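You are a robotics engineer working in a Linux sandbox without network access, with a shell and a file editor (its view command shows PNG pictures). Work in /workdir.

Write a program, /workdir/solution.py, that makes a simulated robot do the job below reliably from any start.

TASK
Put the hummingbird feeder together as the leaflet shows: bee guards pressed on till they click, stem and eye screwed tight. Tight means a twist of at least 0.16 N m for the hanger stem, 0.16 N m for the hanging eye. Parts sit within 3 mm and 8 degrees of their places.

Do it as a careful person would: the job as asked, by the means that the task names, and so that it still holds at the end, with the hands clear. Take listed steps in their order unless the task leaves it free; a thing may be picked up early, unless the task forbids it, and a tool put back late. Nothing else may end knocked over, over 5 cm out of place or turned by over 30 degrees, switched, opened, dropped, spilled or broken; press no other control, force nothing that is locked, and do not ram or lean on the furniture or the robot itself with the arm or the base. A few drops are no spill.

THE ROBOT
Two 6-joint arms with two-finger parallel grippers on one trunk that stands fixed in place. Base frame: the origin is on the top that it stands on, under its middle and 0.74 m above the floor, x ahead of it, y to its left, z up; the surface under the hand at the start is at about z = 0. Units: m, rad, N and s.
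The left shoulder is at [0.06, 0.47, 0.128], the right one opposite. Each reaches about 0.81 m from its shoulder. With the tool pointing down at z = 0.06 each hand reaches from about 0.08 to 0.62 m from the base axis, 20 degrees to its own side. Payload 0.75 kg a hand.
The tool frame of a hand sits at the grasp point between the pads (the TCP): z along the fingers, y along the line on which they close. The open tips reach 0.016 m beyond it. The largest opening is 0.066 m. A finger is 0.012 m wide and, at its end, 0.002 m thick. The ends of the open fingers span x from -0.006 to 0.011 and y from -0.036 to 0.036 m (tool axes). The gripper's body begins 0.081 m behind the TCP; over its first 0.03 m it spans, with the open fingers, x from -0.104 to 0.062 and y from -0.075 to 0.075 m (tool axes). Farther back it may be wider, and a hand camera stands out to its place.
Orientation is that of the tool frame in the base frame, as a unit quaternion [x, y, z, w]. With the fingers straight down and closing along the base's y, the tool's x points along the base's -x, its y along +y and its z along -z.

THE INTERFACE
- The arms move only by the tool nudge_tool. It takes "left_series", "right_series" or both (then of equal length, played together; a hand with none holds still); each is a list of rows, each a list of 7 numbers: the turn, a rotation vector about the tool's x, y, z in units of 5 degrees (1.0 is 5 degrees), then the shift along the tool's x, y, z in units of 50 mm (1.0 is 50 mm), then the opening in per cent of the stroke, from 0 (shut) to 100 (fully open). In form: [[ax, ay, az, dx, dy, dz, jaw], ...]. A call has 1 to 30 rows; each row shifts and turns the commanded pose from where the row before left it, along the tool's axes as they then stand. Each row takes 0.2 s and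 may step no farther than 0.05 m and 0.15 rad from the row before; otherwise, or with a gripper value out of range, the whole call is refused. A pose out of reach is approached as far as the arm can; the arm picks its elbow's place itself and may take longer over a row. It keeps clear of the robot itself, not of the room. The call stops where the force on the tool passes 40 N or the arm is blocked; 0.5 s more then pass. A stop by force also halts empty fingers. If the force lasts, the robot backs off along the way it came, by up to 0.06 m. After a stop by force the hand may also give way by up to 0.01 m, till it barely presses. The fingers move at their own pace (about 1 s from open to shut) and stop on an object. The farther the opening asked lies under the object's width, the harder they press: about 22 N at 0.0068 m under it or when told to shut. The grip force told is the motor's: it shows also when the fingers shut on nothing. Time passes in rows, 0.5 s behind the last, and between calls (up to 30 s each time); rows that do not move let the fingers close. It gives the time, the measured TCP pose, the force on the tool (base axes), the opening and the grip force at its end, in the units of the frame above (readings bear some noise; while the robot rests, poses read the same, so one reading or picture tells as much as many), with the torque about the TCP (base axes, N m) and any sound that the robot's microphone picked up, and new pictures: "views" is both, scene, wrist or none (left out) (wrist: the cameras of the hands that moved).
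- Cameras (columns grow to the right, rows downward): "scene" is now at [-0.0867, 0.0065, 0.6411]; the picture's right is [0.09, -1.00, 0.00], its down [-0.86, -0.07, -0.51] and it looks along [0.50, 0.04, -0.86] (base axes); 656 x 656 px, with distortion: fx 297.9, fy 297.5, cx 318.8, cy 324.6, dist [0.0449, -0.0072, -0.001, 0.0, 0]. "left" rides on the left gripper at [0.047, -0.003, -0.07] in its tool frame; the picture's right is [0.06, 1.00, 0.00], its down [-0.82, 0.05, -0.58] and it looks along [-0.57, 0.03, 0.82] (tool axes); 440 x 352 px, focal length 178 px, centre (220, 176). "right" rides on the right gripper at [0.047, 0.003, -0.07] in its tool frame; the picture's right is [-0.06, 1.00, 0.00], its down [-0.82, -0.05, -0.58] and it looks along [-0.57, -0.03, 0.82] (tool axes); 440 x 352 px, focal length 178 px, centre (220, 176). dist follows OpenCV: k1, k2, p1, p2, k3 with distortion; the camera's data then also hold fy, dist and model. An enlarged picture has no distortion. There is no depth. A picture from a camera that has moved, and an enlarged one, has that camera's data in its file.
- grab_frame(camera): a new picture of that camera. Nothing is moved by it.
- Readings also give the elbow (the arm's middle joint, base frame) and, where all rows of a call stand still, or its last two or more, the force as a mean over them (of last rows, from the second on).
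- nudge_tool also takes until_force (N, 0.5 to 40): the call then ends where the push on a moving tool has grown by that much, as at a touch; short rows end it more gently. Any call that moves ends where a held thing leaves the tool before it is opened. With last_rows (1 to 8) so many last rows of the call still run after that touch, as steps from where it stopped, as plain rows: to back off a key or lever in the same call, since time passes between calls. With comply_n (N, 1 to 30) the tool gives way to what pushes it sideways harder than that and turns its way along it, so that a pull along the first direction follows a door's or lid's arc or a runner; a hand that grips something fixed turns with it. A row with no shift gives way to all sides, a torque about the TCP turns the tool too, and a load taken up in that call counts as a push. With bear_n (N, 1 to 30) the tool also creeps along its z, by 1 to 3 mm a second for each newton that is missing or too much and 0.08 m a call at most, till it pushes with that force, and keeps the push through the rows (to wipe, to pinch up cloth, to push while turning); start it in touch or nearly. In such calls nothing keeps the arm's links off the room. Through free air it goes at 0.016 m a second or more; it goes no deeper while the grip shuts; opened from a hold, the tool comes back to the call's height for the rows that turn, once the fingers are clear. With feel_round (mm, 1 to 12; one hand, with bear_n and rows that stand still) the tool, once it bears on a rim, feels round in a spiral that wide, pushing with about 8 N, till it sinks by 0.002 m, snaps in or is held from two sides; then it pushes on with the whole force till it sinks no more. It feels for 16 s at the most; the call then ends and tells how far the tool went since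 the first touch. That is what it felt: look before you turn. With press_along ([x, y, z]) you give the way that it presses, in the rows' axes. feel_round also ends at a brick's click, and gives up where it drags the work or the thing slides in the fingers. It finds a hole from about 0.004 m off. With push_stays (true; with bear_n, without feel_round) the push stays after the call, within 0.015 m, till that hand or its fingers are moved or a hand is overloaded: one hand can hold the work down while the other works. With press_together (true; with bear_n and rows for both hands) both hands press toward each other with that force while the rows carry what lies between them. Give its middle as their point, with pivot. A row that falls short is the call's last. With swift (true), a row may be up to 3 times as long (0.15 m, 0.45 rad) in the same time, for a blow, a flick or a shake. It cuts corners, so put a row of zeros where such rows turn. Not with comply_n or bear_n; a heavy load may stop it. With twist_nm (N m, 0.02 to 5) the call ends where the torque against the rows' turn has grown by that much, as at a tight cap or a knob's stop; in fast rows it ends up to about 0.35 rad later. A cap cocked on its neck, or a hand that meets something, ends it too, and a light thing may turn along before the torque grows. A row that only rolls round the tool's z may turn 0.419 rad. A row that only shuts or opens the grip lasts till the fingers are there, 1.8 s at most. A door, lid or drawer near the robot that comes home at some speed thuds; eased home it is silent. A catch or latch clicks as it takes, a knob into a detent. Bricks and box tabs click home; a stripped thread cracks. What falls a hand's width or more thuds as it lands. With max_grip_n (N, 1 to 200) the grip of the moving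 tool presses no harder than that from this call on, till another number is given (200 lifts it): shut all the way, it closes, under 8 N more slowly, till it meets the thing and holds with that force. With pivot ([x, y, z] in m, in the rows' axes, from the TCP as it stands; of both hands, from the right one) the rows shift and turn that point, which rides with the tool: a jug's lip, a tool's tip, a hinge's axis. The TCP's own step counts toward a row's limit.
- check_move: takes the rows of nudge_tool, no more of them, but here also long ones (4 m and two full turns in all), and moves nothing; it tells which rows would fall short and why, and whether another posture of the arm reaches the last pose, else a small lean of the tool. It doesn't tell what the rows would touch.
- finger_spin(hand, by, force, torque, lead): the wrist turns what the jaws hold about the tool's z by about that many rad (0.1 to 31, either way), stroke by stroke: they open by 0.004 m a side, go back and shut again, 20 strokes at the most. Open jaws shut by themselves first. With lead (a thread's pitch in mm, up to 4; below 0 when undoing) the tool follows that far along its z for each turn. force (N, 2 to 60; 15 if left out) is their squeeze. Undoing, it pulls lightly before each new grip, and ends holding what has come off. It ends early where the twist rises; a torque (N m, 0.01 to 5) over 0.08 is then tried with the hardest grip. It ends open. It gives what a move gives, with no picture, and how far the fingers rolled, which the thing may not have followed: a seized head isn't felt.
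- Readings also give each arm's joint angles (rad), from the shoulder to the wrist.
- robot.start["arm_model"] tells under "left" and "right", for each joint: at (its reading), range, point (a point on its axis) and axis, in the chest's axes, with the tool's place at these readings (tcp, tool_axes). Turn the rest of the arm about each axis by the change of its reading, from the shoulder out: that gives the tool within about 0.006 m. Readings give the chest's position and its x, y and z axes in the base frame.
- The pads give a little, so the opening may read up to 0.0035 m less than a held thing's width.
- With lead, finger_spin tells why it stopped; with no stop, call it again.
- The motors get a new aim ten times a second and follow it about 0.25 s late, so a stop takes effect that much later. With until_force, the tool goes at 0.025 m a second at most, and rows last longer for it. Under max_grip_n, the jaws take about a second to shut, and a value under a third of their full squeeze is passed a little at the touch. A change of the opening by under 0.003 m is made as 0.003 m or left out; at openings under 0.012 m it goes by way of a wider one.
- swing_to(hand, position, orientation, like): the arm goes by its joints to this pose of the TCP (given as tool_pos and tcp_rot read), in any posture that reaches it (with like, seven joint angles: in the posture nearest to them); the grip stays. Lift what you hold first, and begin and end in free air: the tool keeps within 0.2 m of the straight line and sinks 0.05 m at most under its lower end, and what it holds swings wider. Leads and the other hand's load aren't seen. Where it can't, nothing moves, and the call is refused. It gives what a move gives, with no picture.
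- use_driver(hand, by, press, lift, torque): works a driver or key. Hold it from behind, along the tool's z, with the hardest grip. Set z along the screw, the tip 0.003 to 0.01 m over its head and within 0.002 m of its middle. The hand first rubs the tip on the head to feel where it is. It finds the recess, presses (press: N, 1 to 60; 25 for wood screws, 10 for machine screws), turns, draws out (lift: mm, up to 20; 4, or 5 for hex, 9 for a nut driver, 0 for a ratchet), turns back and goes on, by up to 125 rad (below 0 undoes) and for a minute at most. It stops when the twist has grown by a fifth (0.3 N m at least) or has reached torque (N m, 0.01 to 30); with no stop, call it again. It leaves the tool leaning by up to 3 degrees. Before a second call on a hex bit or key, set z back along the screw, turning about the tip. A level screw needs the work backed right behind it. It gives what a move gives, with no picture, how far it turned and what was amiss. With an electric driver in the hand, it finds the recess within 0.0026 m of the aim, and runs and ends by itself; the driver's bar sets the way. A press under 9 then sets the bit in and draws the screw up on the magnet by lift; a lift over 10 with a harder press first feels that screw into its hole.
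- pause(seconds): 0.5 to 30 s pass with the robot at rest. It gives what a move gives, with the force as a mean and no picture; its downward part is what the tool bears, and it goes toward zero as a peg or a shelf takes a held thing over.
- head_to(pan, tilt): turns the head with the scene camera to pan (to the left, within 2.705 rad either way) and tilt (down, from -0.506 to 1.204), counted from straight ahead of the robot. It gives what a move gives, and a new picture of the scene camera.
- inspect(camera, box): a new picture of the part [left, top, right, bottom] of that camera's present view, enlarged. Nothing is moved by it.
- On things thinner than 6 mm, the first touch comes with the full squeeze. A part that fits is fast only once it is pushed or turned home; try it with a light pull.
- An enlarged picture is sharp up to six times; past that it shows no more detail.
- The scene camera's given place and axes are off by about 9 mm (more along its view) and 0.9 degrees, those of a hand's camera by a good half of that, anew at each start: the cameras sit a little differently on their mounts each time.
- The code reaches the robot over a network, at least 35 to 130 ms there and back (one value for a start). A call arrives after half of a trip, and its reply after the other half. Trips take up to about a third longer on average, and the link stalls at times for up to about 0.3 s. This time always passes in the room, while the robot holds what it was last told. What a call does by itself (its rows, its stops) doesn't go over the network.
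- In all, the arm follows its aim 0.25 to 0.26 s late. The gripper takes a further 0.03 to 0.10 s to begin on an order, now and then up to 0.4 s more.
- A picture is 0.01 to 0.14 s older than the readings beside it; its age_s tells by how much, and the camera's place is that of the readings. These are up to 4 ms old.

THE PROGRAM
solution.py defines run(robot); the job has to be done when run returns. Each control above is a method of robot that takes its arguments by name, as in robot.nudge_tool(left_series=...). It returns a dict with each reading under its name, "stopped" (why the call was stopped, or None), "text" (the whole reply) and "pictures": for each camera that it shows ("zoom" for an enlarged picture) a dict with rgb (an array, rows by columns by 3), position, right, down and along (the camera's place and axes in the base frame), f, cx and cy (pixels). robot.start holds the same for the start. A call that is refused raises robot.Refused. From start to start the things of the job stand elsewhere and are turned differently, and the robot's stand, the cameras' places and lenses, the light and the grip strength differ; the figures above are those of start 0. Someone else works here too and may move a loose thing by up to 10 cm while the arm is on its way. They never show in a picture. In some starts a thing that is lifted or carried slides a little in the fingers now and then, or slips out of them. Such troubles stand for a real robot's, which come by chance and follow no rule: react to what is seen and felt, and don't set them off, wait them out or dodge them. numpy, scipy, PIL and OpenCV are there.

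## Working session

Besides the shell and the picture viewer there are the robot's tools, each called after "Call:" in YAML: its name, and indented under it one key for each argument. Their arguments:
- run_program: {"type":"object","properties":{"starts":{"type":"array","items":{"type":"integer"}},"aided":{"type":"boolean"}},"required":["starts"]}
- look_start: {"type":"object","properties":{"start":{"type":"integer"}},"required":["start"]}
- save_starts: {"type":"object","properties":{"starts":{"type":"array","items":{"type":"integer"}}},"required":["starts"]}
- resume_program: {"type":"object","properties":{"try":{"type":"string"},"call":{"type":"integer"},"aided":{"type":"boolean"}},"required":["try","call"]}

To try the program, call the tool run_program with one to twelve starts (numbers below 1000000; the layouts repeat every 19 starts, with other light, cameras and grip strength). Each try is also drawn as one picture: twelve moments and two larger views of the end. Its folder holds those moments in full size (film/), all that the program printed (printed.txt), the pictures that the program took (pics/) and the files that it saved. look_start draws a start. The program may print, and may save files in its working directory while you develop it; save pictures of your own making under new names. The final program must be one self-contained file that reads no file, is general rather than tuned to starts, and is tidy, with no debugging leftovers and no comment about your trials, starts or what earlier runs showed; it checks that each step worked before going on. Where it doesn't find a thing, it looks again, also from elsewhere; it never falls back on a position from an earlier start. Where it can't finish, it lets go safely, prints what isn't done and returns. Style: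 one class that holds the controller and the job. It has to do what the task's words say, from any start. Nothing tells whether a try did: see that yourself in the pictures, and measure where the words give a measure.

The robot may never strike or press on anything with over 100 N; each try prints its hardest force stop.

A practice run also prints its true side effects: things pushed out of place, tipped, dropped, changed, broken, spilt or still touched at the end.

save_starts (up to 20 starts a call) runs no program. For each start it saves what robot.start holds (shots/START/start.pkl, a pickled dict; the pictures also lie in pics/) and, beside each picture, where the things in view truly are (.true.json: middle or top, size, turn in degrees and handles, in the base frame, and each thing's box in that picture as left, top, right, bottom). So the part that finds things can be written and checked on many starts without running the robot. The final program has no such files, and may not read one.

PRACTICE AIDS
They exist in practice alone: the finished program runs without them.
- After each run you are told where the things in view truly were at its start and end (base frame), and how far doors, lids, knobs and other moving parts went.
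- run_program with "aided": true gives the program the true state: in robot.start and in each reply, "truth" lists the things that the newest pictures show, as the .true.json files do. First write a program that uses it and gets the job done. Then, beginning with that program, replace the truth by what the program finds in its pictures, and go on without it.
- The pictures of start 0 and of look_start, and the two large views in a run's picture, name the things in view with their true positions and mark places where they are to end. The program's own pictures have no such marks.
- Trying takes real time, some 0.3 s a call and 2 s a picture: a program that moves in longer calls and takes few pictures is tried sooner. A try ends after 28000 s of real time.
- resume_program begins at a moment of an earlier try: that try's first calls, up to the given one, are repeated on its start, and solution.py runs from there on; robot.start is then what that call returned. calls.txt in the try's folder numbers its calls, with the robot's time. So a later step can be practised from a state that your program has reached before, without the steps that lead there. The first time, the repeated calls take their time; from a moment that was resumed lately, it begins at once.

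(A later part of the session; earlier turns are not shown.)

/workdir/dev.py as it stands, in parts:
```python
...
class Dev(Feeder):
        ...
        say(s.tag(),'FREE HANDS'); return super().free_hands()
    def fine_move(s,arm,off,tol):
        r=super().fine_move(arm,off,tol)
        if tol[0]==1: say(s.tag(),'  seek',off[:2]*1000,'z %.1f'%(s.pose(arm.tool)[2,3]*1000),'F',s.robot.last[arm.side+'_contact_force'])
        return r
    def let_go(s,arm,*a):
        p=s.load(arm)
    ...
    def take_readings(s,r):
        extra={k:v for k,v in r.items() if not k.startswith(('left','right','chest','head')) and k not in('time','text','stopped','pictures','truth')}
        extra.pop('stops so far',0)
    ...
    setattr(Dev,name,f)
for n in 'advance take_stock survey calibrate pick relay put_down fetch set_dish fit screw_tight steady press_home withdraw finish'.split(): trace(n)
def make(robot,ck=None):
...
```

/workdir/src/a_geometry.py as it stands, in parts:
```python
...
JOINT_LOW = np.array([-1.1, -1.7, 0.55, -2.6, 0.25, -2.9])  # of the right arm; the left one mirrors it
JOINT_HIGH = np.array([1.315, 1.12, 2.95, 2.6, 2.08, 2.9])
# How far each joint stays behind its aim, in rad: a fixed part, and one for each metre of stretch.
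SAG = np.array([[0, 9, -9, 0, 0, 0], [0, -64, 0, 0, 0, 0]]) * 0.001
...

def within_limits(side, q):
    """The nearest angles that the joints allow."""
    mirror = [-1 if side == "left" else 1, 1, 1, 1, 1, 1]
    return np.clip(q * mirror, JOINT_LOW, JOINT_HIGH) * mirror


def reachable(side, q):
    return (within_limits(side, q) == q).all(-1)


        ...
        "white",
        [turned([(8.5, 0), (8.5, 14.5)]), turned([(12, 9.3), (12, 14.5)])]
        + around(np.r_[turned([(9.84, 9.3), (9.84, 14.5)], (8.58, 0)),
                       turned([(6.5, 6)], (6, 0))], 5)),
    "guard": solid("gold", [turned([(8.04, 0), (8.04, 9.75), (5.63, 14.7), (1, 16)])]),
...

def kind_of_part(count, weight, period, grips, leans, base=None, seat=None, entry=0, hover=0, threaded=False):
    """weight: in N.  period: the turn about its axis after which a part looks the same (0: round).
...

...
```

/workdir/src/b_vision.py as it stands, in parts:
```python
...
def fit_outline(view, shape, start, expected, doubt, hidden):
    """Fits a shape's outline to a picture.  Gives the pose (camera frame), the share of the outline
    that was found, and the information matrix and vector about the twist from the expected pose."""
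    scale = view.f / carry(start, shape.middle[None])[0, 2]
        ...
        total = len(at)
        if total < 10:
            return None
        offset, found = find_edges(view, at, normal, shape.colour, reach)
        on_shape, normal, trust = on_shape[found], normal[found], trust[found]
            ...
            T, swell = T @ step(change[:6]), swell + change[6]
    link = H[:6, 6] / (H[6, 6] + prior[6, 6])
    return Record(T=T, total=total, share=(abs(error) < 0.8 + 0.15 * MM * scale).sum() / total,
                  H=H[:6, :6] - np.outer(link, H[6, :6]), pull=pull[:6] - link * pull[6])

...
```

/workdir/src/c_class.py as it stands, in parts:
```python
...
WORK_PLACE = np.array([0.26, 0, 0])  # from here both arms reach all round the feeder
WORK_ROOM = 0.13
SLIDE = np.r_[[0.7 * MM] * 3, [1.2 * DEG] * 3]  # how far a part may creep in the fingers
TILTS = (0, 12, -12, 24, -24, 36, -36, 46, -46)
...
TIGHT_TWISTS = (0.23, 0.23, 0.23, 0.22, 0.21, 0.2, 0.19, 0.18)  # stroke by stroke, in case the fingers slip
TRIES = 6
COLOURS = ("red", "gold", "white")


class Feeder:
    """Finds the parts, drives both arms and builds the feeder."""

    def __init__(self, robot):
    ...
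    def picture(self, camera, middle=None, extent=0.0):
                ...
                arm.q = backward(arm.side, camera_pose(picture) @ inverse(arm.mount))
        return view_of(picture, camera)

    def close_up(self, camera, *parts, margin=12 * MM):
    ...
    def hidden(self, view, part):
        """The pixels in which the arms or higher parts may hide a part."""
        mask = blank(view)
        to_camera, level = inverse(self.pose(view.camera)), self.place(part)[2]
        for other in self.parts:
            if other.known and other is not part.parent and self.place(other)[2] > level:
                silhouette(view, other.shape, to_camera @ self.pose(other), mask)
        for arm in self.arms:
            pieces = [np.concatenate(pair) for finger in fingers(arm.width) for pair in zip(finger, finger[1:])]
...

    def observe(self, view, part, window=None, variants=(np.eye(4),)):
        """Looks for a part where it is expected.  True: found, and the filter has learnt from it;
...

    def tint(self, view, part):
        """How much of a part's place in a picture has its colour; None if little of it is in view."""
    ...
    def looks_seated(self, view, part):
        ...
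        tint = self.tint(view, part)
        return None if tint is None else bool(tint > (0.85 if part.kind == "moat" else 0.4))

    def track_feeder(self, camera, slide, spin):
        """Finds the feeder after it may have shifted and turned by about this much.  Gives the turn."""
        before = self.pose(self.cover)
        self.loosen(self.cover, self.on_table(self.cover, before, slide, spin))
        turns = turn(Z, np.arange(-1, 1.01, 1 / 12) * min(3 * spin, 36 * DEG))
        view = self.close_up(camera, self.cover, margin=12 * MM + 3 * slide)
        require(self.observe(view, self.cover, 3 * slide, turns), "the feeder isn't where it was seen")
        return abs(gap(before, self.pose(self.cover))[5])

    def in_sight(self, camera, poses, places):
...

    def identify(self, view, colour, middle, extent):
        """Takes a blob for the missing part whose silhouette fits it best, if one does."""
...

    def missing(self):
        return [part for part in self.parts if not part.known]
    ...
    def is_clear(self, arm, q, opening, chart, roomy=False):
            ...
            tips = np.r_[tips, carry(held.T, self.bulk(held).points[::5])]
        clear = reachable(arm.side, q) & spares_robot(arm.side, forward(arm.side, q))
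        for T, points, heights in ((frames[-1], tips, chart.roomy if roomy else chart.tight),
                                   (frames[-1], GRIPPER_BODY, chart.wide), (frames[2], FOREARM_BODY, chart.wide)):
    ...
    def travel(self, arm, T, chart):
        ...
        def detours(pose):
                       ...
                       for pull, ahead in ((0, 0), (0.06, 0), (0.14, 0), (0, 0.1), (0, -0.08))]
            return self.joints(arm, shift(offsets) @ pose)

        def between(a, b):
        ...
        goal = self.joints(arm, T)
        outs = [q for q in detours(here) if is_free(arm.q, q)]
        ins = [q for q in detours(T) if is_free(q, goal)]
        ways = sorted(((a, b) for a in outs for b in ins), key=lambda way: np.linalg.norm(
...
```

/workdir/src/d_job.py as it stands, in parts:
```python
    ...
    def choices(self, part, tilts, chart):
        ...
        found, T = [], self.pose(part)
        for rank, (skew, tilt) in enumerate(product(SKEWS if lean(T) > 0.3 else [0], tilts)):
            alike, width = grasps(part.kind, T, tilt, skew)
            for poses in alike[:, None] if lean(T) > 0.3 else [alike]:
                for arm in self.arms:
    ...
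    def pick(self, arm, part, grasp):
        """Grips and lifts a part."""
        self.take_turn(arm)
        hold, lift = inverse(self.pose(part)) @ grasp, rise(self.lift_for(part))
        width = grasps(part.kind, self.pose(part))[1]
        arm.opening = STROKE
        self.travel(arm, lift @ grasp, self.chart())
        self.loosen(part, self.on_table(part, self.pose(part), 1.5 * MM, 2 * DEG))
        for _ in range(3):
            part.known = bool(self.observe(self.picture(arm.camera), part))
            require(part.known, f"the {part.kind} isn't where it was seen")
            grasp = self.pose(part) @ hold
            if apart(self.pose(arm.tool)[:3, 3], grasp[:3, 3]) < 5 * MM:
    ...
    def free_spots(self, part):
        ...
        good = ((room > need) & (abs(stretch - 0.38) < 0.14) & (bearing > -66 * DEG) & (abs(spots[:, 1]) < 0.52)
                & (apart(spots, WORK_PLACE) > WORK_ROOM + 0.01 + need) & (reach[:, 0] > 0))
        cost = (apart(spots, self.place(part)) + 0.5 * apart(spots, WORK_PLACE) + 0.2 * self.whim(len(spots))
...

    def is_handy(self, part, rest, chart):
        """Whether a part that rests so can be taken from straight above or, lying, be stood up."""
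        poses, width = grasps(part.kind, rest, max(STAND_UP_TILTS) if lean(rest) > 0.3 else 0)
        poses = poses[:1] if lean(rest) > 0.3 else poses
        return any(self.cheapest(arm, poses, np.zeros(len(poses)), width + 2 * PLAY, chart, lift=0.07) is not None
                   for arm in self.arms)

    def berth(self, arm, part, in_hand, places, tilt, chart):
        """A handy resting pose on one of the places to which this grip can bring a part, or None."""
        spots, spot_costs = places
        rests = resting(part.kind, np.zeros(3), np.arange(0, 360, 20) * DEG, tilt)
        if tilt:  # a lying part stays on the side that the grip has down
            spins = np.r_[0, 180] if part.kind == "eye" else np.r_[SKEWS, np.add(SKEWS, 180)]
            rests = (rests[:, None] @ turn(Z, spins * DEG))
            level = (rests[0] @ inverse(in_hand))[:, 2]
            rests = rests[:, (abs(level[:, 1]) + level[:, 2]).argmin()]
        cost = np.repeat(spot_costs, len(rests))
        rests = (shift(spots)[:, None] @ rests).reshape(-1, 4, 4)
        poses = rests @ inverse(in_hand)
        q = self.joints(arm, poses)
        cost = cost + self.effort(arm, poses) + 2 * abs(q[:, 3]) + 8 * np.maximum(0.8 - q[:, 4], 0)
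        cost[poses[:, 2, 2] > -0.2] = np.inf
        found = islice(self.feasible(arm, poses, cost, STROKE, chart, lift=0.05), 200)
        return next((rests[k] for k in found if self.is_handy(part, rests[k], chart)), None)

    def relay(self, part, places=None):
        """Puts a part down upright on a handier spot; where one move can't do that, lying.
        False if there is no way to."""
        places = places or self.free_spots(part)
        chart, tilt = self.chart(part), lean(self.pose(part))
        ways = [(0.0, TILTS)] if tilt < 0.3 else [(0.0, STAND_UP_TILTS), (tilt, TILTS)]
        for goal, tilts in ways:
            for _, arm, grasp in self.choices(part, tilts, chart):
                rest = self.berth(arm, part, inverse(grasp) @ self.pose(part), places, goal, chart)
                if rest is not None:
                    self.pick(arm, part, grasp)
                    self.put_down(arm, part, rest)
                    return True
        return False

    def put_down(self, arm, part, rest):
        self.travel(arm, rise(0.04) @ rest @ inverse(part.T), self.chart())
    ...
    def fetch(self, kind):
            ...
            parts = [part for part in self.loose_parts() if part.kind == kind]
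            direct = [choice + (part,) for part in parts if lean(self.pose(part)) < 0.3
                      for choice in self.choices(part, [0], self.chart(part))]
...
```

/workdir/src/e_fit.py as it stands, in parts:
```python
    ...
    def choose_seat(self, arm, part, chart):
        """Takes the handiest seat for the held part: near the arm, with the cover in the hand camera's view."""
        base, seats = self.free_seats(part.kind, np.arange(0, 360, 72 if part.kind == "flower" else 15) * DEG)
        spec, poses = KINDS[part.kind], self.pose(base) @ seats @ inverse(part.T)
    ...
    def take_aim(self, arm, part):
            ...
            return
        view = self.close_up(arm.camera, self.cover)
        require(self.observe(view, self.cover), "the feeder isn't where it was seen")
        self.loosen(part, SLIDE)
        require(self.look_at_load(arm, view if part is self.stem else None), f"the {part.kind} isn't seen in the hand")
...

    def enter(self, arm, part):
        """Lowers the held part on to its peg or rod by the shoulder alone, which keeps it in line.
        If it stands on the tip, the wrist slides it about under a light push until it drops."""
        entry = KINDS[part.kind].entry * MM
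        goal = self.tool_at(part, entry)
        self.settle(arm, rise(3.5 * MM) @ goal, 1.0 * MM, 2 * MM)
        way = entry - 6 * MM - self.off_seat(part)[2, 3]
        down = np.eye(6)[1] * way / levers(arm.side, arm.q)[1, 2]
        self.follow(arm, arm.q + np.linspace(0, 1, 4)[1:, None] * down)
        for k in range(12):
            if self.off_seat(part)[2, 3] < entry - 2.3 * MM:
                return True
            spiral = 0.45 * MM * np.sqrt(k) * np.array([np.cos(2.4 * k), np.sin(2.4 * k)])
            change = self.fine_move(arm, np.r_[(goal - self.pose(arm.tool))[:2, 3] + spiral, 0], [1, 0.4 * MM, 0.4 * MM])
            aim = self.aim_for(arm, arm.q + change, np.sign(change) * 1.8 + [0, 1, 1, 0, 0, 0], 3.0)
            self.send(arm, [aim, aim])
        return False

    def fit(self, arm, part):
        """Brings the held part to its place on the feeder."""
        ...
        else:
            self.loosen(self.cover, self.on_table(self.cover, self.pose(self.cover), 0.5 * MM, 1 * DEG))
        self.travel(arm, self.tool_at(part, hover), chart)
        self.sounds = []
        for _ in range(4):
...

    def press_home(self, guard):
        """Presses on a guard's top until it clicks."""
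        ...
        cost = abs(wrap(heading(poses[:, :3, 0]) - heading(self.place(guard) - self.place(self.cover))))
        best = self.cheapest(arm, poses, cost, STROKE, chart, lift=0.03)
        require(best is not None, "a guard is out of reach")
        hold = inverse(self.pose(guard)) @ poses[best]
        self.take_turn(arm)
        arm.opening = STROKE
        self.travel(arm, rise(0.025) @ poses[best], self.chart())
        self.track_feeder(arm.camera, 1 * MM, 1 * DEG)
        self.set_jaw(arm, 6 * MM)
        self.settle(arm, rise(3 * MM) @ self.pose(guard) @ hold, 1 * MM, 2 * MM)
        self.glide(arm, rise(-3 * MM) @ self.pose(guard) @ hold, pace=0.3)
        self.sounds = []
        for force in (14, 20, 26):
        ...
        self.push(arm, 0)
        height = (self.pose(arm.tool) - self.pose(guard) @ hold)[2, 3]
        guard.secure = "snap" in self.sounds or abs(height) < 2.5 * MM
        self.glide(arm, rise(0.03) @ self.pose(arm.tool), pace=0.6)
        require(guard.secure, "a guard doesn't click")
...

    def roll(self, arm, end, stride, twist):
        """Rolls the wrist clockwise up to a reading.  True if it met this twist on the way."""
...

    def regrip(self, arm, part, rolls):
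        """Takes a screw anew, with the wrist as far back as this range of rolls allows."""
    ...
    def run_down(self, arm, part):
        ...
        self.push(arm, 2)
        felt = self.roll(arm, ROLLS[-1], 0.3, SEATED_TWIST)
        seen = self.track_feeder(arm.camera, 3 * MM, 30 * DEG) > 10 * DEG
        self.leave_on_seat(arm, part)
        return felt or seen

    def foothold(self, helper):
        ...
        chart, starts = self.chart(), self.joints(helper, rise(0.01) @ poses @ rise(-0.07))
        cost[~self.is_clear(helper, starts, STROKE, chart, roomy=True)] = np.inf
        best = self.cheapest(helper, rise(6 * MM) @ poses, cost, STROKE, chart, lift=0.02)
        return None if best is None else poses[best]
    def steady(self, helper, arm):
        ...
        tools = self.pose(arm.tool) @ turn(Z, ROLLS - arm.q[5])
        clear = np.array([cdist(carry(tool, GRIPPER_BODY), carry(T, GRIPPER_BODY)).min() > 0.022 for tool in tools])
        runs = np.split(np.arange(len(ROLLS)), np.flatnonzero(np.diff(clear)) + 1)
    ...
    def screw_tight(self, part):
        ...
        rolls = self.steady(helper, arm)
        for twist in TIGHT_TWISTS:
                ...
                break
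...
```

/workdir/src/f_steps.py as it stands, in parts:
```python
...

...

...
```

```bash
cd /workdir && cat > t15.py <<'E'
"""show the pictures of given calls side by side"""
from dev import *
ims=[]
for spec in sys.argv[1:]:
    run,calls=spec.split(':'); calls=list(map(int,calls.split(',')))
    for name,kw,r,n in tape(f'runs/{run}/tape.pkl'):
        if n in calls and isinstance(r,dict) and r.get('pictures'):
            im=np.ascontiguousarray(list(r['pictures'].values())[0]['rgb']); im=cv2.resize(im,(440,352),interpolation=cv2.INTER_AREA)
            cv2.putText(im,f'{run[4:]} {n}',(4,14),0,0.5,(255,0,255),1); ims.append(im)
        if n>max(calls): break
while len(ims)%3: ims.append(ims[0]*0)
cv2.imwrite('v/a.png',np.vstack([np.hstack(ims[i:i+3]) for i in range(0,len(ims),3)])[...,::-1])
E
python3 t15.py 024_start10:148,151,170,253,257,261,188,204,289
```

```text
(no output)
```

View /workdir/v/a.png

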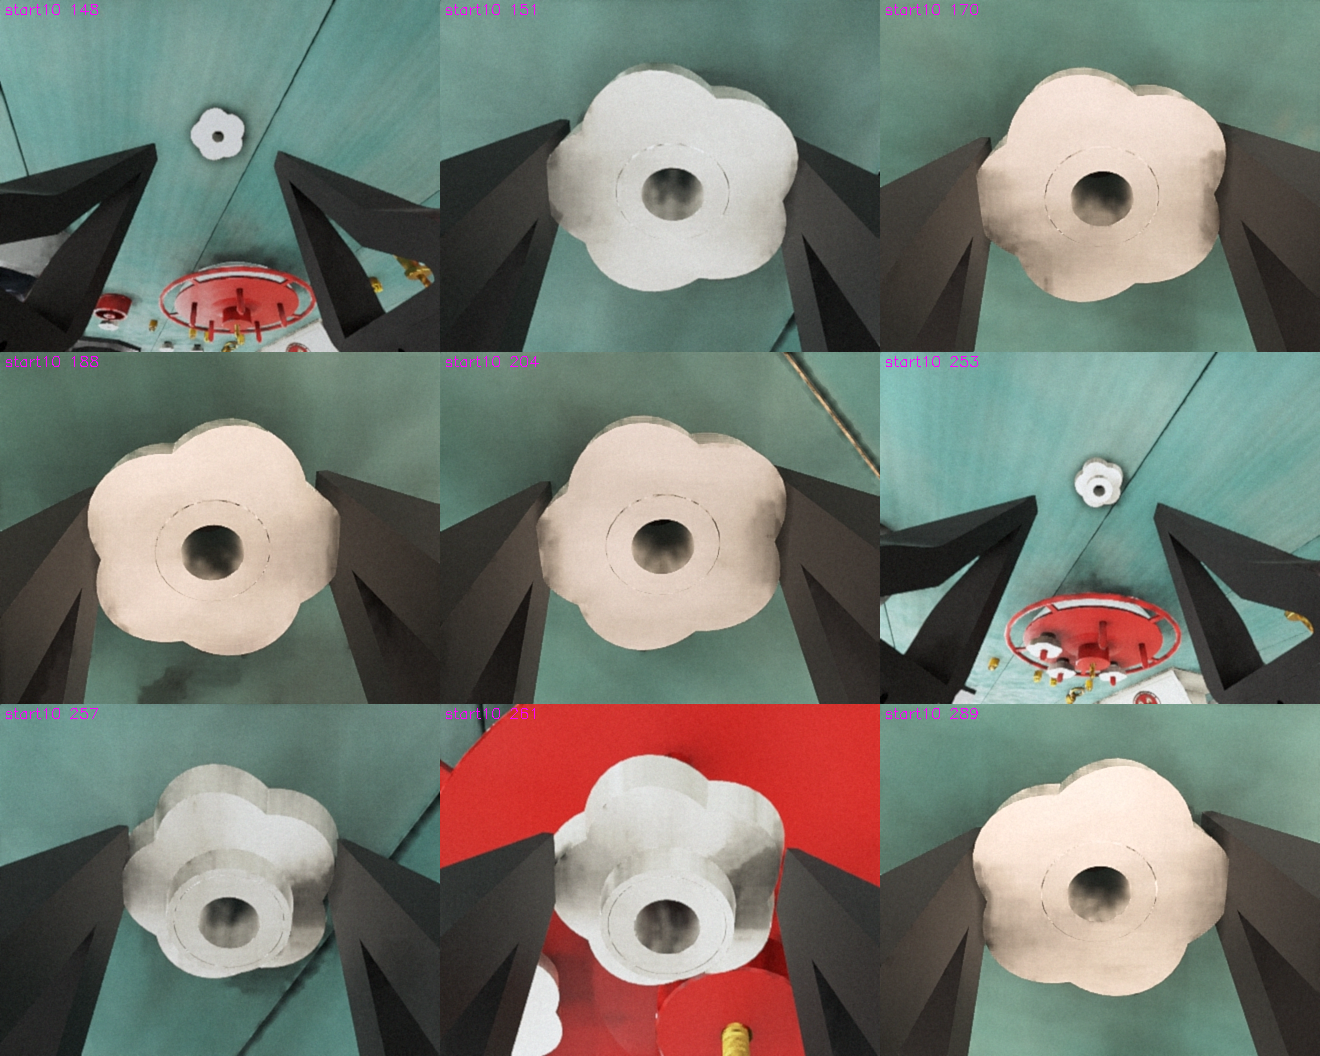

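```bash
cd /workdir && cp -r src src_old3 && python3 - <<'E'
import re
def sub(path, old, new, n=1):
    t=open(path).read()
    assert t.count(old)>=1, (path, old)
    assert n!=1 or t.count(old)==1, (path, old, t.count(old))
    open(path,'w').write(t.replace(old,new))
A,B,C,D,E_,F=['src/'+x for x in 'a_geometry.py b_vision.py c_class.py d_job.py e_fit.py f_steps.py'.split()]
# ---- limits
sub(A,'''JOINT_HIGH = np.array([1.315, 1.12, 2.95, 2.6, 2.08, 2.9])
''','''JOINT_HIGH = np.array([1.315, 1.12, 2.9, 2.6, 2.08, 2.9])
RESERVE = np.array([0.08, 0.08, 0.2, 0.08, 0.08, 0.08])  # beyond these limits, for getting out of a pose
''')
sub(A,'''def within_limits(side, q):
    """The nearest angles that the joints allow."""
    mirror = [-1 if side == "left" else 1, 1, 1, 1, 1, 1]
    return np.clip(q * mirror, JOINT_LOW, JOINT_HIGH) * mirror


def reachable(side, q):
    return (within_limits(side, q) == q).all(-1)
''','''def reachable(side, q, reserve=0):
    q = q * [-1 if side == "left" else 1, 1, 1, 1, 1, 1]
    return ((q > JOINT_LOW - reserve) & (q < JOINT_HIGH + reserve)).all(-1)
''')
# ---- shapes and kinds
sub(A,'''        [turned([(8.5, 0), (8.5, 14.5)]), turned([(12, 9.3), (12, 14.5)])]
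        + around(np.r_[turned([(9.84, 9.3), (9.84, 14.5)], (8.58, 0)),
                       turned([(6.5, 6)], (6, 0))], 5)),''','''        [turned([(8.5, 0), (8.5, 14.5)]), turned([(12, 9.3), (12, 14.5)])]
        + around(np.r_[turned([(9.84, 9.3), (9.84, 14.5)], (8.58, 0)),
                       turned([(6.5, 6)], (6, 0))], 5, 18 * DEG)),''')
t=open(A).read()
i=t.index('def kind_of_part')
t=t[:i]+'''def kind_of_part(count, weight, period, grips, topples=(), base=None, seat=None, entry=0, hover=0, threaded=False):
    """weight: in N.  period: the turn about its axis after which a part looks the same (0: round).
    grips: for each lean at which it can rest, (height on the axis, distance from the fingertips, width).
    topples: leans from which it falls upright.  base, seat: where it belongs.
    entry: how far above the seat it meets its peg or rod.  hover: how far above that it is aimed."""
    return Record(**locals())


KINDS = {
    "dish": kind_of_part(1, 2.5, 0, {0: (19, 11, 19.7)}),
    "cover": kind_of_part(1, 1.2, 72, {0: (14, 7, 38)}, (), "dish", (0, 0, 29), 34.2, 16),
    "flower": kind_of_part(5, 0, 72, {0: (11.5, 9, 35.5), 90: (10, 6, 36), 180: (11.5, 2, 35.5)}, (20, 88),
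                           "cover", (PEG_CIRCLE, 0, DECK), 24.6, 17),
    "guard": kind_of_part(5, 0, 0, {0: (7, 3.5, 16), 90: (6, 6, 16)}, (15, 25),
                          "cover", (PEG_CIRCLE, 0, 17.9), 10.1, 17),
    "stem": kind_of_part(1, 0.8, 0, {0: (9, 5.5, 24.8), 96: (33, 7, 12.1)}, (), "dish", (0, 0, 52), 11.2, 35, True),
    "moat": kind_of_part(1, 0.2, 0, {0: (13, 8, 51.8), 90: (11, 8, 51.8)}, (20,), "stem", (0, 0, 54), 33.9, 17),
    "eye": kind_of_part(1, 0.3, 180, {0: (8, 4.5, 21.3), 104: (32.7, 4, 34.5)}, (), "stem", (0, 0, 78), 9.9, 35, True),
}


def posture(kind, T):
    """Of the leans at which a part can rest, the nearest to that of T, in degrees."""
    return min(KINDS[kind].grips, key=lambda tilt: abs(tilt * DEG - lean(T)))


def lies(kind, T):
    return posture(kind, T) % 180 > 0


def resting(kind, place, yaw, tilt=0, spin=90):
    """The pose of a part on the table with its middle over a place, its axis leaning toward yaw."""
    T = turn(Z, yaw * DEG) @ turn(Y, tilt * DEG) @ turn(Z, spin * DEG)
    shape = SHAPES[kind]
    lowest = carry(T, shape.points)[..., 2].min(-1) if tilt else 0
    middle = carry(T, shape.middle[None])[..., 0, :]
    middle[..., 2] = lowest
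    return shift(place - middle) @ T


def grasps(kind, T, tilt=0, skew=0):
    """The tool poses that grip a part at T, and the width that they grip.  tilt: about the line on which
    the fingers close.  skew: about the axis of the round piece by which a lying part is taken."""
    height, depth, width = np.array(KINDS[kind].grips[posture(kind, T)]) * MM
    if lies(kind, T):
        yaws = heading(T[:3, 2]) + np.array([0, np.pi])
    else:
        yaws = heading(T[:3, 0]) + np.arange(0, 360, {"flower": 36, "eye": 180}.get(kind, 15)) * DEG
    across = 0 if KINDS[kind].threaded and not lies(kind, T) else -PAD_X  # a screw goes on the wrist's axis
    poses = (shift((T @ rise(height))[:3, 3]) @ turn(Z, yaws) @ turn(Z if kind == "eye" else X, skew * DEG)
             @ DOWN @ turn(Y, tilt * DEG) @ shift([across, 0, depth - TIP_Z]))
    tips = carry(poses, fingers(width + PLAY)[:, 0].reshape(-1, 3))[..., 2].min(-1)
    floor = carry(T, SHAPES[kind].points)[:, 2].min() + 1.5 * MM
    poses[:, 2, 3] += np.maximum(floor - tips, 0)
    return poses, width
'''
open(A,'w').write(t)
# ---- vision
sub(B,'''    link = H[:6, 6] / (H[6, 6] + prior[6, 6])
    return Record(T=T, total=total, share=(abs(error) < 0.8 + 0.15 * MM * scale).sum() / total,
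''','''    link, moved = H[:6, 6] / (H[6, 6] + prior[6, 6]), gap(expected, T)
    return Record(total=total, share=(abs(error) < 0.8 + 0.15 * MM * scale).sum() / total,
                  surprise=moved @ prior[:6, :6] @ moved,
''')
sub(B,'''    """Fits a shape's outline to a picture.  Gives the pose (camera frame), the share of the outline
    that was found, and the information matrix and vector about the twist from the expected pose."""''',
'''    """Fits a shape's outline to a picture.  Gives the share of the outline that was found, how surprising
    its pose is, and the information matrix and vector about the twist from the expected pose."""''')
# ---- class
sub(C,'''WORK_ROOM = 0.13
''','''TOP_PLACE = np.array([0.225, 0, 0])  # and from here up to its top
WORK_ROOM = 0.13
''')
sub(C,'TRIES = 6','TRIES = 10')
sub(C,'''        """The pixels in which the arms or higher parts may hide a part."""
        mask = blank(view)
        to_camera, level = inverse(self.pose(view.camera)), self.place(part)[2]
        for other in self.parts:
            if other.known and other is not part.parent and self.place(other)[2] > level:
                silhouette(view, other.shape, to_camera @ self.pose(other), mask)
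''','''        """The pixels in which the arms, higher parts or parts of its own colour may hide a part."""
        mask = blank(view)
        to_camera, level = inverse(self.pose(view.camera)), self.place(part)[2]
        for other in sorted(self.parts, key=lambda other: self.place(other)[2]):
            if other.known and other.columns != part.columns and other is not part.parent:
                hides = self.place(other)[2] > level or other.shape.colour == part.shape.colour
                silhouette(view, other.shape, to_camera @ self.pose(other), mask, int(hides))
''')
t=open(C).read()
i,j=t.index('    def observe('),t.index('    def tint(')
t=t[:i]+'''    def measure(self, view, part, window=None, variants=(np.eye(4),)):
        """Fits a part's outline near its expected place; None if the picture shows too little of that."""
        expected, J = self.relation(part, view.camera)
        middle = carry(expected, part.shape.middle[None])[0]
        if middle[2] < 0.03:
            return None
        hidden = self.hidden(view, part)
        if len(outline(view, part.shape, expected, hidden)[0]) < 14:
            return None
        scale = view.f / middle[2]
        floor = FIT_ERROR + np.r_[[0.1 / scale] * 3, [0.1 / scale / part.shape.radius] * 3]
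        doubt = J @ self.P @ J.T + np.diag(floor ** 2)
        if window is None:
            across = (expected[:3, :3] @ adjoint(shift(-part.shape.middle))[:3])
            across = np.c_[np.eye(2), -middle[:2] / middle[2]] @ across
            window = 3.2 * np.sqrt(np.linalg.eigvalsh(across @ doubt @ across.T)[-1])
        start = expected
        if window * scale > 2 + 0.5 * MM * scale or len(variants) > 1:
            start = match_silhouette(view, part.shape, expected @ np.array(variants), window * scale, hidden)[1]
        fit = fit_outline(view, part.shape, start, expected, doubt, hidden)
        fit.J, fit.floor = J, floor
        return fit

    def observe(self, view, part, *search):
        """Looks for a part where it is expected.  True: found, and the filter has learnt from it;
        False: it isn't there; None: the picture doesn't show enough of that place."""
        fit = self.measure(view, part, *search)
        return fit and bool(fit.share > 0.5 and self.absorb(fit.J, fit.H, fit.pull, fit.floor))

'''+t[j:]
open(C,'w').write(t)
sub(B,'''        if total < 10:
            return None
''','''        if total < 10:
            return Record(total=total, share=0, surprise=0)
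''')
sub(C,'''        return None if tint is None else bool(tint > (0.85 if part.kind == "moat" else 0.4))
''','''        return None if tint is None else bool(tint > 0.4)
''')
sub(C,'''        """Finds the feeder after it may have shifted and turned by about this much.  Gives the turn."""
        before = self.pose(self.cover)
        self.loosen(self.cover, self.on_table(self.cover, before, slide, spin))
''','''        """Finds the feeder after it may have shifted and turned by about this much.  Gives the picture."""
        self.loosen(self.cover, self.on_table(self.cover, self.pose(self.cover), slide, spin))
''')
sub(C,'''        return abs(gap(before, self.pose(self.cover))[5])
''','''        return view
''')
t=open(C).read()
i,j=t.index('    def identify('),t.index('    def missing(')
t=t[:i]+'''    def best_rest(self, view, kind, place, tilt, hidden):
        """The best silhouette score of a part that rests near a place at this lean, and its pose."""
        T, shape = self.pose(view.camera), SHAPES[kind]
        period = 360 if tilt % 180 else KINDS[kind].period
        poses = resting(kind, place, np.arange(0, period or 1, 4 if kind == "cover" else 12), tilt)
        window = (4 * MM + min(0.5 * shape.radius, 0.02)) * view.f / np.linalg.norm(T[:3, 3] - place)
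        score, seen = match_silhouette(view, shape, inverse(T) @ poses, window, hidden)
        best = poses[np.abs(poses - T @ seen)[:, :3, :3].sum((1, 2)).argmin()]
        return score, shift(cast(view, T, project(view, seen[:3, 3]), best[2, 3]) - best[:3, 3]) @ best

    def identify(self, view, colour, middle, extent):
        """Takes a blob for the missing part whose silhouette fits it best, in doubt for an upright one."""
        place, choices = self.ground(view, middle), []
        for kind, spec in KINDS.items():
            if SHAPES[kind].colour.replace("warm", "red") == colour and 0.7 < extent / SHAPES[kind].radius < 3.6:
                for tilt in spec.grips:
                    score, pose = self.best_rest(view, kind, place, tilt, blank(view))
                    choices.append((score + 0.08 * (tilt == 0), score, kind, pose))
        if choices:
            _, score, kind, pose = max(choices, key=lambda choice: choice[0])
            part = next((p for p in self.missing() if p.kind == kind), None)
            if part and score > 0.5:
                self.assume(part, None, pose, self.on_table(part, pose, 0.1, 10 * DEG))
                part.known = bool(self.observe(view, part, 0))

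    def recognise(self, view, part):
        """Makes sure from nearby that a loose part rests as it was seen; else learns how it does."""
        def merit(*search):
            fit = self.measure(view, part, *search)
            return fit.share - 0.01 * fit.surprise if fit else 0

        trials, hidden = [(merit() + 0.1, part.T, self.P.copy())], self.hidden(view, part)
        place = np.r_[self.place(part)[:2], carry(part.T, part.shape.points)[:, 2].min() * (part is not self.dish)]
        for tilt in KINDS[part.kind].grips if trials[0][0] < 0.95 else ():
            pose = self.best_rest(view, part.kind, place, tilt, hidden)[1]
            self.assume(part, None, pose, self.on_table(part, pose, 0.1, 10 * DEG))
            trials.append((merit(0), pose, self.P.copy()))
        _, part.T, self.P = best = max(trials, key=lambda trial: trial[0])
        part.known = bool(self.observe(view, part) if best is trials[0] else self.observe(view, part, 0))
        require(part.known and best is trials[0], f"the {part.kind} isn't as it was seen")

    def on_table(self, part, T, slide, twist):
        """The errors of a part that rests on the table."""
        return [slide, slide, 0.1 * MM, 0, 0, twist if KINDS[part.kind].period or lies(part.kind, T) else 0]

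'''+t[j:]
open(C,'w').write(t)
sub(C,'''        clear = reachable(arm.side, q) & spares_robot(arm.side, forward(arm.side, q))
''','''        clear = spares_robot(arm.side, forward(arm.side, q))
''')
sub(C,'''            return self.joints(arm, shift(offsets) @ pose)
''','''            q = self.joints(arm, shift(offsets) @ pose)
            return q[reachable(arm.side, q, RESERVE)]
''')
sub(C,'''        outs = [q for q in detours(here) if is_free(arm.q, q)]
''','''        outs = [arm.q] + [q for q in detours(here) if is_free(arm.q, q)]
''')
# ---- picking
sub(D,'''        for rank, (skew, tilt) in enumerate(product(SKEWS if lean(T) > 0.3 else [0], tilts)):
            alike, width = grasps(part.kind, T, tilt, skew)
            for poses in alike[:, None] if lean(T) > 0.3 else [alike]:''','''        for rank, (skew, tilt) in enumerate(product(SKEWS if lies(part.kind, T) else [0], tilts)):
            alike, width = grasps(part.kind, T, tilt, skew)
            for poses in alike[:, None] if lies(part.kind, T) else [alike]:''')
sub(D,'''            part.known = bool(self.observe(self.picture(arm.camera), part))
            require(part.known, f"the {part.kind} isn't where it was seen")
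''','''            self.recognise(self.close_up(arm.camera, part, margin=20 * MM), part)
''')
sub(D,'''                & (apart(spots, WORK_PLACE) > WORK_ROOM + 0.01 + need) & (reach[:, 0] > 0))''',
'''                & (off_work_place(spots) > WORK_ROOM + 0.01 + need) & (reach[:, 0] > 0))''')
t=open(D).read()
i,j=t.index('    def is_handy('),t.index('    def put_down(')
t=t[:i]+'''    def is_handy(self, part, rest, chart):
        """Whether a part that rests so can be taken from straight above or, if it has to be, stood up."""
        poses, width = grasps(part.kind, rest, max(STAND_UP_TILTS) if posture(part.kind, rest) else 0)
        poses = poses[:1] if lies(part.kind, rest) else poses
        return any(self.cheapest(arm, poses, np.zeros(len(poses)), width + 2 * PLAY, chart, lift=0.07) is not None
                   for arm in self.arms)

    def berth(self, arm, part, in_hand, places, tilt, chart):
        """A handy pose at this lean, on one of the places, to which this grip can bring a part; or None."""
        spots, spot_costs = places
        spins = np.arange(-90, 270, 180 if part.kind == "eye" else 2)
        level = (turn(Y, tilt * DEG) @ turn(Z, spins * DEG) @ inverse(in_hand))[:, 2]
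        spin = spins[(2 * abs(level[:, 1]) + level[:, 2]).argmin()]  # the fingers side by side, from above
        rests = resting(part.kind, np.zeros(3), np.arange(0, 360, 20), tilt, spin)
        cost = np.repeat(spot_costs, len(rests))
        rests = (shift(spots)[:, None] @ rests).reshape(-1, 4, 4)
        poses = rests @ inverse(in_hand)
        q = self.joints(arm, poses)
        cost = cost + self.effort(arm, poses) + 2 * abs(q[:, 3]) + 8 * np.maximum(0.8 - q[:, 4], 0)
        cost[poses[:, 2, 2] > -0.2] = np.inf
        found = islice(self.feasible(arm, poses, cost, STROKE, chart, lift=0.05), 200)
        return next((rests[k] for k in found if self.is_handy(part, rests[k], chart)), None)

    def relay(self, part, places=None):
        """Puts a part down on a handier spot: upright, or so that it topples upright, or else as it lies.
        False if there is no way to."""
        places = places or self.free_spots(part)
        chart, tilt, topples = self.chart(part), posture(part.kind, self.pose(part)), KINDS[part.kind].topples
        for goal in (0, *topples, tilt) if tilt else [0]:
            for _, arm, grasp in self.choices(part, TILTS if goal == tilt else STAND_UP_TILTS, chart):
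                rest = self.berth(arm, part, inverse(grasp) @ self.pose(part), places, goal, chart)
                if rest is not None:
                    self.pick(arm, part, grasp)
                    self.put_down(arm, part, rest)
                    if goal in topples:
                        self.forget(part)
                        self.survey()
                    return True
        return False

'''+t[j:]
open(D,'w').write(t)
sub(D,'''for part in parts if lean(self.pose(part)) < 0.3''','''for part in parts if posture(kind, self.pose(part)) == 0''')
sub(C,'''COLOURS = ("red", "gold", "white")
''','''COLOURS = ("red", "gold", "white")


def off_work_place(places):
    return np.minimum(apart(places, WORK_PLACE), apart(places, TOP_PLACE))
''')
# ---- fitting
sub(E_,'''np.arange(0, 360, 72 if part.kind == "flower" else 15) * DEG)''','''np.arange(-18, 342, 72 if part.kind == "flower" else 15) * DEG)''')
sub(E_,'''        view = self.close_up(arm.camera, self.cover)
        require(self.observe(view, self.cover), "the feeder isn't where it was seen")
''','''        view = self.track_feeder(arm.camera, 1.5 * MM, 3 * DEG)
''')
t=open(E_).read()
i,j=t.index('    def enter('),t.index('    def fit(')
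t=t[:i]+'''    def enter(self, arm, part):
        """Lowers the held part on to its peg or rod by the shoulder alone, which keeps it in line.
        Where it comes to stand on the tip, it is lifted and tried a little to the side."""
        entry = KINDS[part.kind].entry * MM
        k = np.arange(30)
        goals = shift(0.7 * MM * np.sqrt(k)[:, None] * turn(Z, 2.4 * k)[:, :3, 0]) @ self.tool_at(part, entry)
        for _ in range(PECKS):
            self.settle(arm, rise(3.5 * MM) @ goals[0], 1.0 * MM, 2 * MM)
            way = entry - 6 * MM - self.off_seat(part)[2, 3]
            down = np.eye(6)[1] * way / levers(arm.side, arm.q)[1, 2]
            self.follow(arm, arm.q + np.linspace(0, 1, 4)[1:, None] * down)
            if self.off_seat(part)[2, 3] < entry - 2.3 * MM:
                return True
            goals = goals[1:][apart(goals[1:, :3, 3], self.pose(arm.tool)[:3, 3]) > 1.2 * MM]
        return False

'''+t[j:]
open(E_,'w').write(t)
sub(C,'TRIES = 10','PECKS = 5\nTRIES = 10')
sub(E_,'''        else:
            self.loosen(self.cover, self.on_table(self.cover, self.pose(self.cover), 0.5 * MM, 1 * DEG))
        self.travel(arm, self.tool_at(part, hover), chart)''','''        self.travel(arm, self.tool_at(part, hover), chart)''')
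t=open(E_).read()
i,j=t.index('    def roll('),t.index('    def regrip(')
t=t[:i]+'''    def stroke(self, arm, part, end, stride, twist):
        """Turns the gripped screw clockwise up to a reading of the wrist, and lets it go.
        Gives whether it met this twist on the way, and how far the feeder turned along."""
        angles = np.arange(stride, max(end - arm.q[5], 2 * stride), stride)[:30]
        self.send(arm, arm.aim + np.outer(angles, np.eye(6)[5]), twist_nm=twist)
        felt, before = bool(self.stopped), self.cover.T
        self.cover.T = shift((self.place(part) - self.place(self.cover)) * [1, 1, 0]) @ before
        self.track_feeder(arm.camera, 3 * MM, 30 * DEG)
        self.leave_on_seat(arm, part)
        return felt, abs(gap(before, self.cover.T)[5])

'''+t[j:]
open(E_,'w').write(t)
sub(E_,'''        felt = self.roll(arm, ROLLS[-1], 0.3, SEATED_TWIST)
        seen = self.track_feeder(arm.camera, 3 * MM, 30 * DEG) > 10 * DEG
        self.leave_on_seat(arm, part)
        return felt or seen
''','''        felt, along = self.stroke(arm, part, ROLLS[-1], 0.3, SEATED_TWIST)
        return felt or along > 10 * DEG
''')
sub(E_,'> 0.022 for tool','> 0.014 for tool')
sub(E_,'''        cost[~self.is_clear(helper, starts, STROKE, chart, roomy=True)] = np.inf
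''','''        cost[~(reachable(helper.side, starts) & self.is_clear(helper, starts, STROKE, chart, True))] = np.inf
''')
sub(E_,'''        self.take_turn(arm)
        arm.opening = STROKE
        self.travel(arm, rise(self.lift_for(part)) @ grasp, self.chart())
        hold = inverse(self.pose(part)) @ grasp
        self.track_feeder(arm.camera, 1 * MM, 1 * DEG)
        self.glide(arm, rise(4 * MM) @ self.pose(part) @ hold, pace=0.7)
''','''        self.glide(arm, rise(4 * MM) @ self.hover(arm, part, grasp), pace=0.7)
''')
sub(E_,'''        for twist in TIGHT_TWISTS:
            self.track_feeder(arm.camera, 2 * MM, 3 * DEG)
            self.regrip(arm, part, rolls)
            part.secure = self.roll(arm, rolls[-1], 0.05, twist)
            self.leave_on_seat(arm, part)
            if part.secure:
                break
        self.withdraw(helper)
        self.track_feeder(arm.camera, 2 * MM, 3 * DEG)
''','''        self.track_feeder(arm.camera, 2 * MM, 3 * DEG)
        for twist in TIGHT_TWISTS:
            self.regrip(arm, part, rolls)
            part.secure = self.stroke(arm, part, rolls[-1], 0.05, twist)[0]
            if part.secure:
                break
        self.withdraw(helper)
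        self.track_feeder(arm.camera, 3 * MM, 5 * DEG)
''')
sub(E_,'''    def press_home(self, guard):''','''    def hover(self, arm, part, T):
        """Takes a hand over a tool pose at a fitted part, looks at the feeder and gives the pose anew."""
        hold = inverse(self.pose(part)) @ T
        self.take_turn(arm)
        arm.opening = STROKE
        self.travel(arm, rise(self.lift_for(part)) @ T, self.chart())
        self.track_feeder(arm.camera, 1.5 * MM, 3 * DEG)
        return self.pose(part) @ hold

    def slide_feeder(self, place):
        """Draws the feeder over the table by its topmost part."""
        top = [part for part in self.parts if part.fitted and KINDS[part.kind].count == 1][-1]
        way = shift((place - self.place(self.cover)) * [1, 1, 0])
        choices = [(arm, grasp) for _, arm, grasp in self.choices(top, [0], self.chart(top))
                   if reachable(arm.side, self.joints(arm, way @ grasp))]
        require(choices, "the feeder is out of reach")
        arm, grasp = choices[0]
        self.settle(arm, rise(2 * MM) @ self.hover(arm, top, grasp), 1.5 * MM, 1.5 * MM)
        self.set_jaw(arm, 0)
        before = self.pose(arm.tool)
        self.glide(arm, way @ before, pace=0.2)
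        self.cover.T = shift((self.pose(arm.tool) - before)[:3, 3] * [1, 1, 0]) @ self.cover.T
        self.let_go(arm, STROKE)
        self.withdraw(arm)
        self.track_feeder(arm.camera, 3 * MM, 10 * DEG)

    def press_home(self, guard):''')
sub(E_,'''        best = self.cheapest(arm, poses, cost, STROKE, chart, lift=0.03)
        require(best is not None, "a guard is out of reach")
        hold = inverse(self.pose(guard)) @ poses[best]
        self.take_turn(arm)
        arm.opening = STROKE
        self.travel(arm, rise(0.025) @ poses[best], self.chart())
        self.track_feeder(arm.camera, 1 * MM, 1 * DEG)
        self.set_jaw(arm, 6 * MM)
        self.settle(arm, rise(3 * MM) @ self.pose(guard) @ hold, 1 * MM, 2 * MM)
        self.glide(arm, rise(-3 * MM) @ self.pose(guard) @ hold, pace=0.3)
''','''        best = self.cheapest(arm, poses, cost, STROKE, chart, lift=self.lift_for(guard))
        require(best is not None, "a guard is out of reach")
        home = self.hover(arm, guard, poses[best])
        self.set_jaw(arm, 6 * MM)
        self.settle(arm, rise(3 * MM) @ home, 1 * MM, 2 * MM)
        self.glide(arm, rise(-3 * MM) @ home, pace=0.3)
''')
sub(E_,'''        height = (self.pose(arm.tool) - self.pose(guard) @ hold)[2, 3]
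        guard.secure = "snap" in self.sounds or abs(height) < 2.5 * MM
''','''        guard.secure = "snap" in self.sounds or abs((self.pose(arm.tool) - home)[2, 3]) < 2.5 * MM
''')
# ---- steps
sub(F,'''        path = within_limits(arm.side, self.joints(arm, np.array([here @ rise(-way) for way in np.arange(9) * 0.02])))
        clear = self.is_clear(arm, path, arm.width, self.chart(), True)
        clear[0], clear[-1] = False, True
        self.drive(arm, path[:clear.argmax() + 1], pace=0.6)
''','''        path = self.joints(arm, np.array([here @ rise(-way) for way in np.arange(17) * 0.01]))
        path = path[np.logical_and.accumulate(reachable(arm.side, path, RESERVE))]
        clear = np.flatnonzero(self.is_clear(arm, path[2:], arm.width, self.chart(), True))
        if len(path):
            self.drive(arm, path[:clear[0] + 3] if len(clear) else path, pace=0.6)
''')
sub(F,'''            tilts = sorted(np.array(KINDS[part.kind].leans) * DEG, key=lambda tilt: abs(tilt - lean(self.pose(part))))
''','''            tilts = sorted(KINDS[part.kind].grips, key=lambda tilt: abs(tilt * DEG - lean(self.pose(part))))
''')
sub(F,'''        return apart(WORK_PLACE, self.place(part)) < need or apart((0.06, 0), self.place(part)) < 0.07
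''','''        place = self.place(part)
        away = off_work_place(place) if part.kind in ("moat", "eye") else apart(place, WORK_PLACE)
        return away < need or apart(place, (0.06, 0)) < 0.07
''')
sub(F,'''        if kind == "cover":
            self.set_dish()
        if kind and''','''        place = TOP_PLACE if kind in ("moat", "eye") else WORK_PLACE
        if kind == "cover":
            self.set_dish()
        elif kind and apart(self.place(self.cover), place) > 14 * MM:
            self.slide_feeder(place)
        if kind and''')
# ---- dev
sub('dev.py','''    def roll(s,arm,end,stride,twist):
        q=arm.q[5]; r=super().roll(arm,end,stride,twist); p=s.load(arm)
        say(s.tag(),'roll %.2f -> %.2f'%(q,arm.q[5]),r,'T',s.robot.last[arm.side+'_ft_torque'][2],'F',s.robot.last['left_contact_force'],s.robot.last['right_contact_force'],'w',arm.width,'off',s.off_seat(p)[:3,3]*1000,s.robot.last['stopped']); return r
    def track_feeder(s,*a):
        r=super().track_feeder(*a)
        say(s.tag(),'track %.1f'%(r/DEG),''','''    def stroke(s,arm,p,end,stride,twist):
        q=arm.q[5]; r=super().stroke(arm,p,end,stride,twist)
        say(s.tag(),'roll %.2f -> %.2f of %.2f'%(q,arm.q[5],end),r[0],'along %.0f'%(r[1]/DEG),'twist',twist); return r
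    def track_feeder(s,*a):
        b=s.cover.T; r=super().track_feeder(*a)
        say(s.tag(),'track %.1f %.1f'%(gap(b,s.cover.T)[5]/DEG,apart(b[:3,3],s.cover.T[:3,3])*1000),''')
sub('dev.py','''    def fine_move(s,arm,off,tol):
        r=super().fine_move(arm,off,tol)
        if tol[0]==1: say(s.tag(),'  seek',off[:2]*1000,'z %.1f'%(s.pose(arm.tool)[2,3]*1000),'F',s.robot.last[arm.side+'_contact_force'])
        return r
''','''    def recognise(s,view,part):
        s.merits=[]
        try: return super().recognise(view,part)
        finally:
            t=s.true(part); say(s.tag(),'  recog',s.nm(part),' '.join(s.merits),'now',posture(part.kind,part.T),'true',t and t['tilt']); s.merits=None
    def measure(s,view,part,*a):
        f=super().measure(view,part,*a)
        if getattr(s,'merits',None) is not None: s.merits.append('%d:%s'%(posture(part.kind,part.T),f and '%.2f/%.0f'%(f.share,f.surprise)))
        return f
''')
sub('dev.py',"press_home withdraw finish","press_home slide_feeder withdraw finish")
sub('t4.py',"yaw=t['yaw']*DEG-(np.pi/2 if k=='eye' else 0)","yaw=t['yaw']-(90 if k=='eye' else 0)")
sub('t4.py',"resting(k,c,yaw,tilt*DEG if tilt>20 else 0.0)","resting(k,c,yaw,tilt if tilt>20 else 0,90 if tilt>20 else 0)")
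sub('t6.py','''    def roll(s,arm,end,stride,twist):
        arm.q=np.r_[arm.q[:5],end]; arm.aim=arm.q; return True
''','''    def stroke(s,arm,part,end,stride,twist):
        arm.q=np.r_[arm.q[:5],end]; arm.aim=arm.q; s.leave_on_seat(arm,part)
        if s.n>=19: s.cover.T=shift(np.r_[s.dice.normal(0,0.007,2),0])@s.cover.T@turn(Z,s.dice.normal(0,0.3))
        return True,0
    def recognise(s,*a): pass
    def slide_feeder(s,p): s.log.append('slide'); super().slide_feeder(p)
    def forget(s,part): s.assume(part,None,resting(part.kind,s.place(part)*[1,1,0],0),np.zeros(6))
''')
sub('t6.py',"ok=reachable(arm.side,goals)&","ok=reachable(arm.side,goals,RESERVE)&")
sub('t6.py',"('_' if lean(rest)>0.3 else '')","('_%d'%round(lean(rest)/DEG) if lean(rest)>0.1 else '')")
E
./mk.sh && python3 -c "import feeder" && time ./dry.sh 0,1,2,3,4,5,6,7,8,9 10,11,12,13,14,15,16,17,18 400
```

```text
0 18s dishl flowerr flowerr steml rolls2.7 slide moatl eyer_104 eyer rolls5.5
1 19s flowerl guardl moatr eyer_104 dishl steml_96 steml rolls2.5 slide eyer rolls5.5
2 16s flowerl guardl guardr dishl flowerl steml rolls2.6 slide eyel rolls5.5
3 17s flowerl guardl guardl dishl flowerr guardr steml_96 steml rolls2.3 slide moatl eyer rolls5.5
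4 15s guardr guardr moatl dishl flowerl steml rolls2.9 slide eyer rolls5.5
5 18s flowerr flowerr guardr guardr guardr eyer_104 dishl guardr steml rolls2.6 slide eyer rolls5.5
6 16s flowerl flowerl flowerr dishl guardl steml_96 steml rolls2.5 slide eyel rolls5.5
7 18s flowerr flowerr guardl guardl dishl steml_96 steml rolls2.5 slide moatl eyer rolls5.5
8 16s moatl dishl stemr rolls2.5 slide eyel_104 eyel rolls5.5
9 15s flowerl dishl steml rolls2.5 slide moatr eyel rolls5.5
10 17s guardr stemr_96 eyer_104 dishl flowerr stemr rolls2.9 slide moatr eyer_104 eyer rolls5.5
11 17s flowerl guardl dishr guardr steml_96 steml rolls2.3 slide eyer_104 eyer rolls5.5
12 16s guardr dishr flowerr flowerl stemr rolls2.5 slide eyer rolls5.5
13 17s flowerr flowerr guardr moatl dishl guardr guardl steml_96 [Setback: there is no free way @stem] steml_96 steml rolls2.3 slide eyel rolls5.5
14 17s flowerr moatr dishl flowerr guardr guardr steml_96 steml rolls2.4 slide eyel_104 eyel rolls5.5
15 14s flowerl flowerl guardr dishl steml_96 steml rolls2.2 slide [Setback: no moat can be gripped @moat] [Setback: no moat can be gripped @moat] 
16 16s flowerl stemr eyer dishl flowerr guardr rolls2.2 slide moatl rolls5.5
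17 17s flowerl guardr guardr dishr flowerr guardl steml rolls2.5 slide eyel rolls5.5
18 19s flowerr guardr guardr dishl stemr rolls2.4 slide eyer_104 eyer rolls5.5
real	2m50.181s
user	5m20.459s
sys	0m0.476s
```

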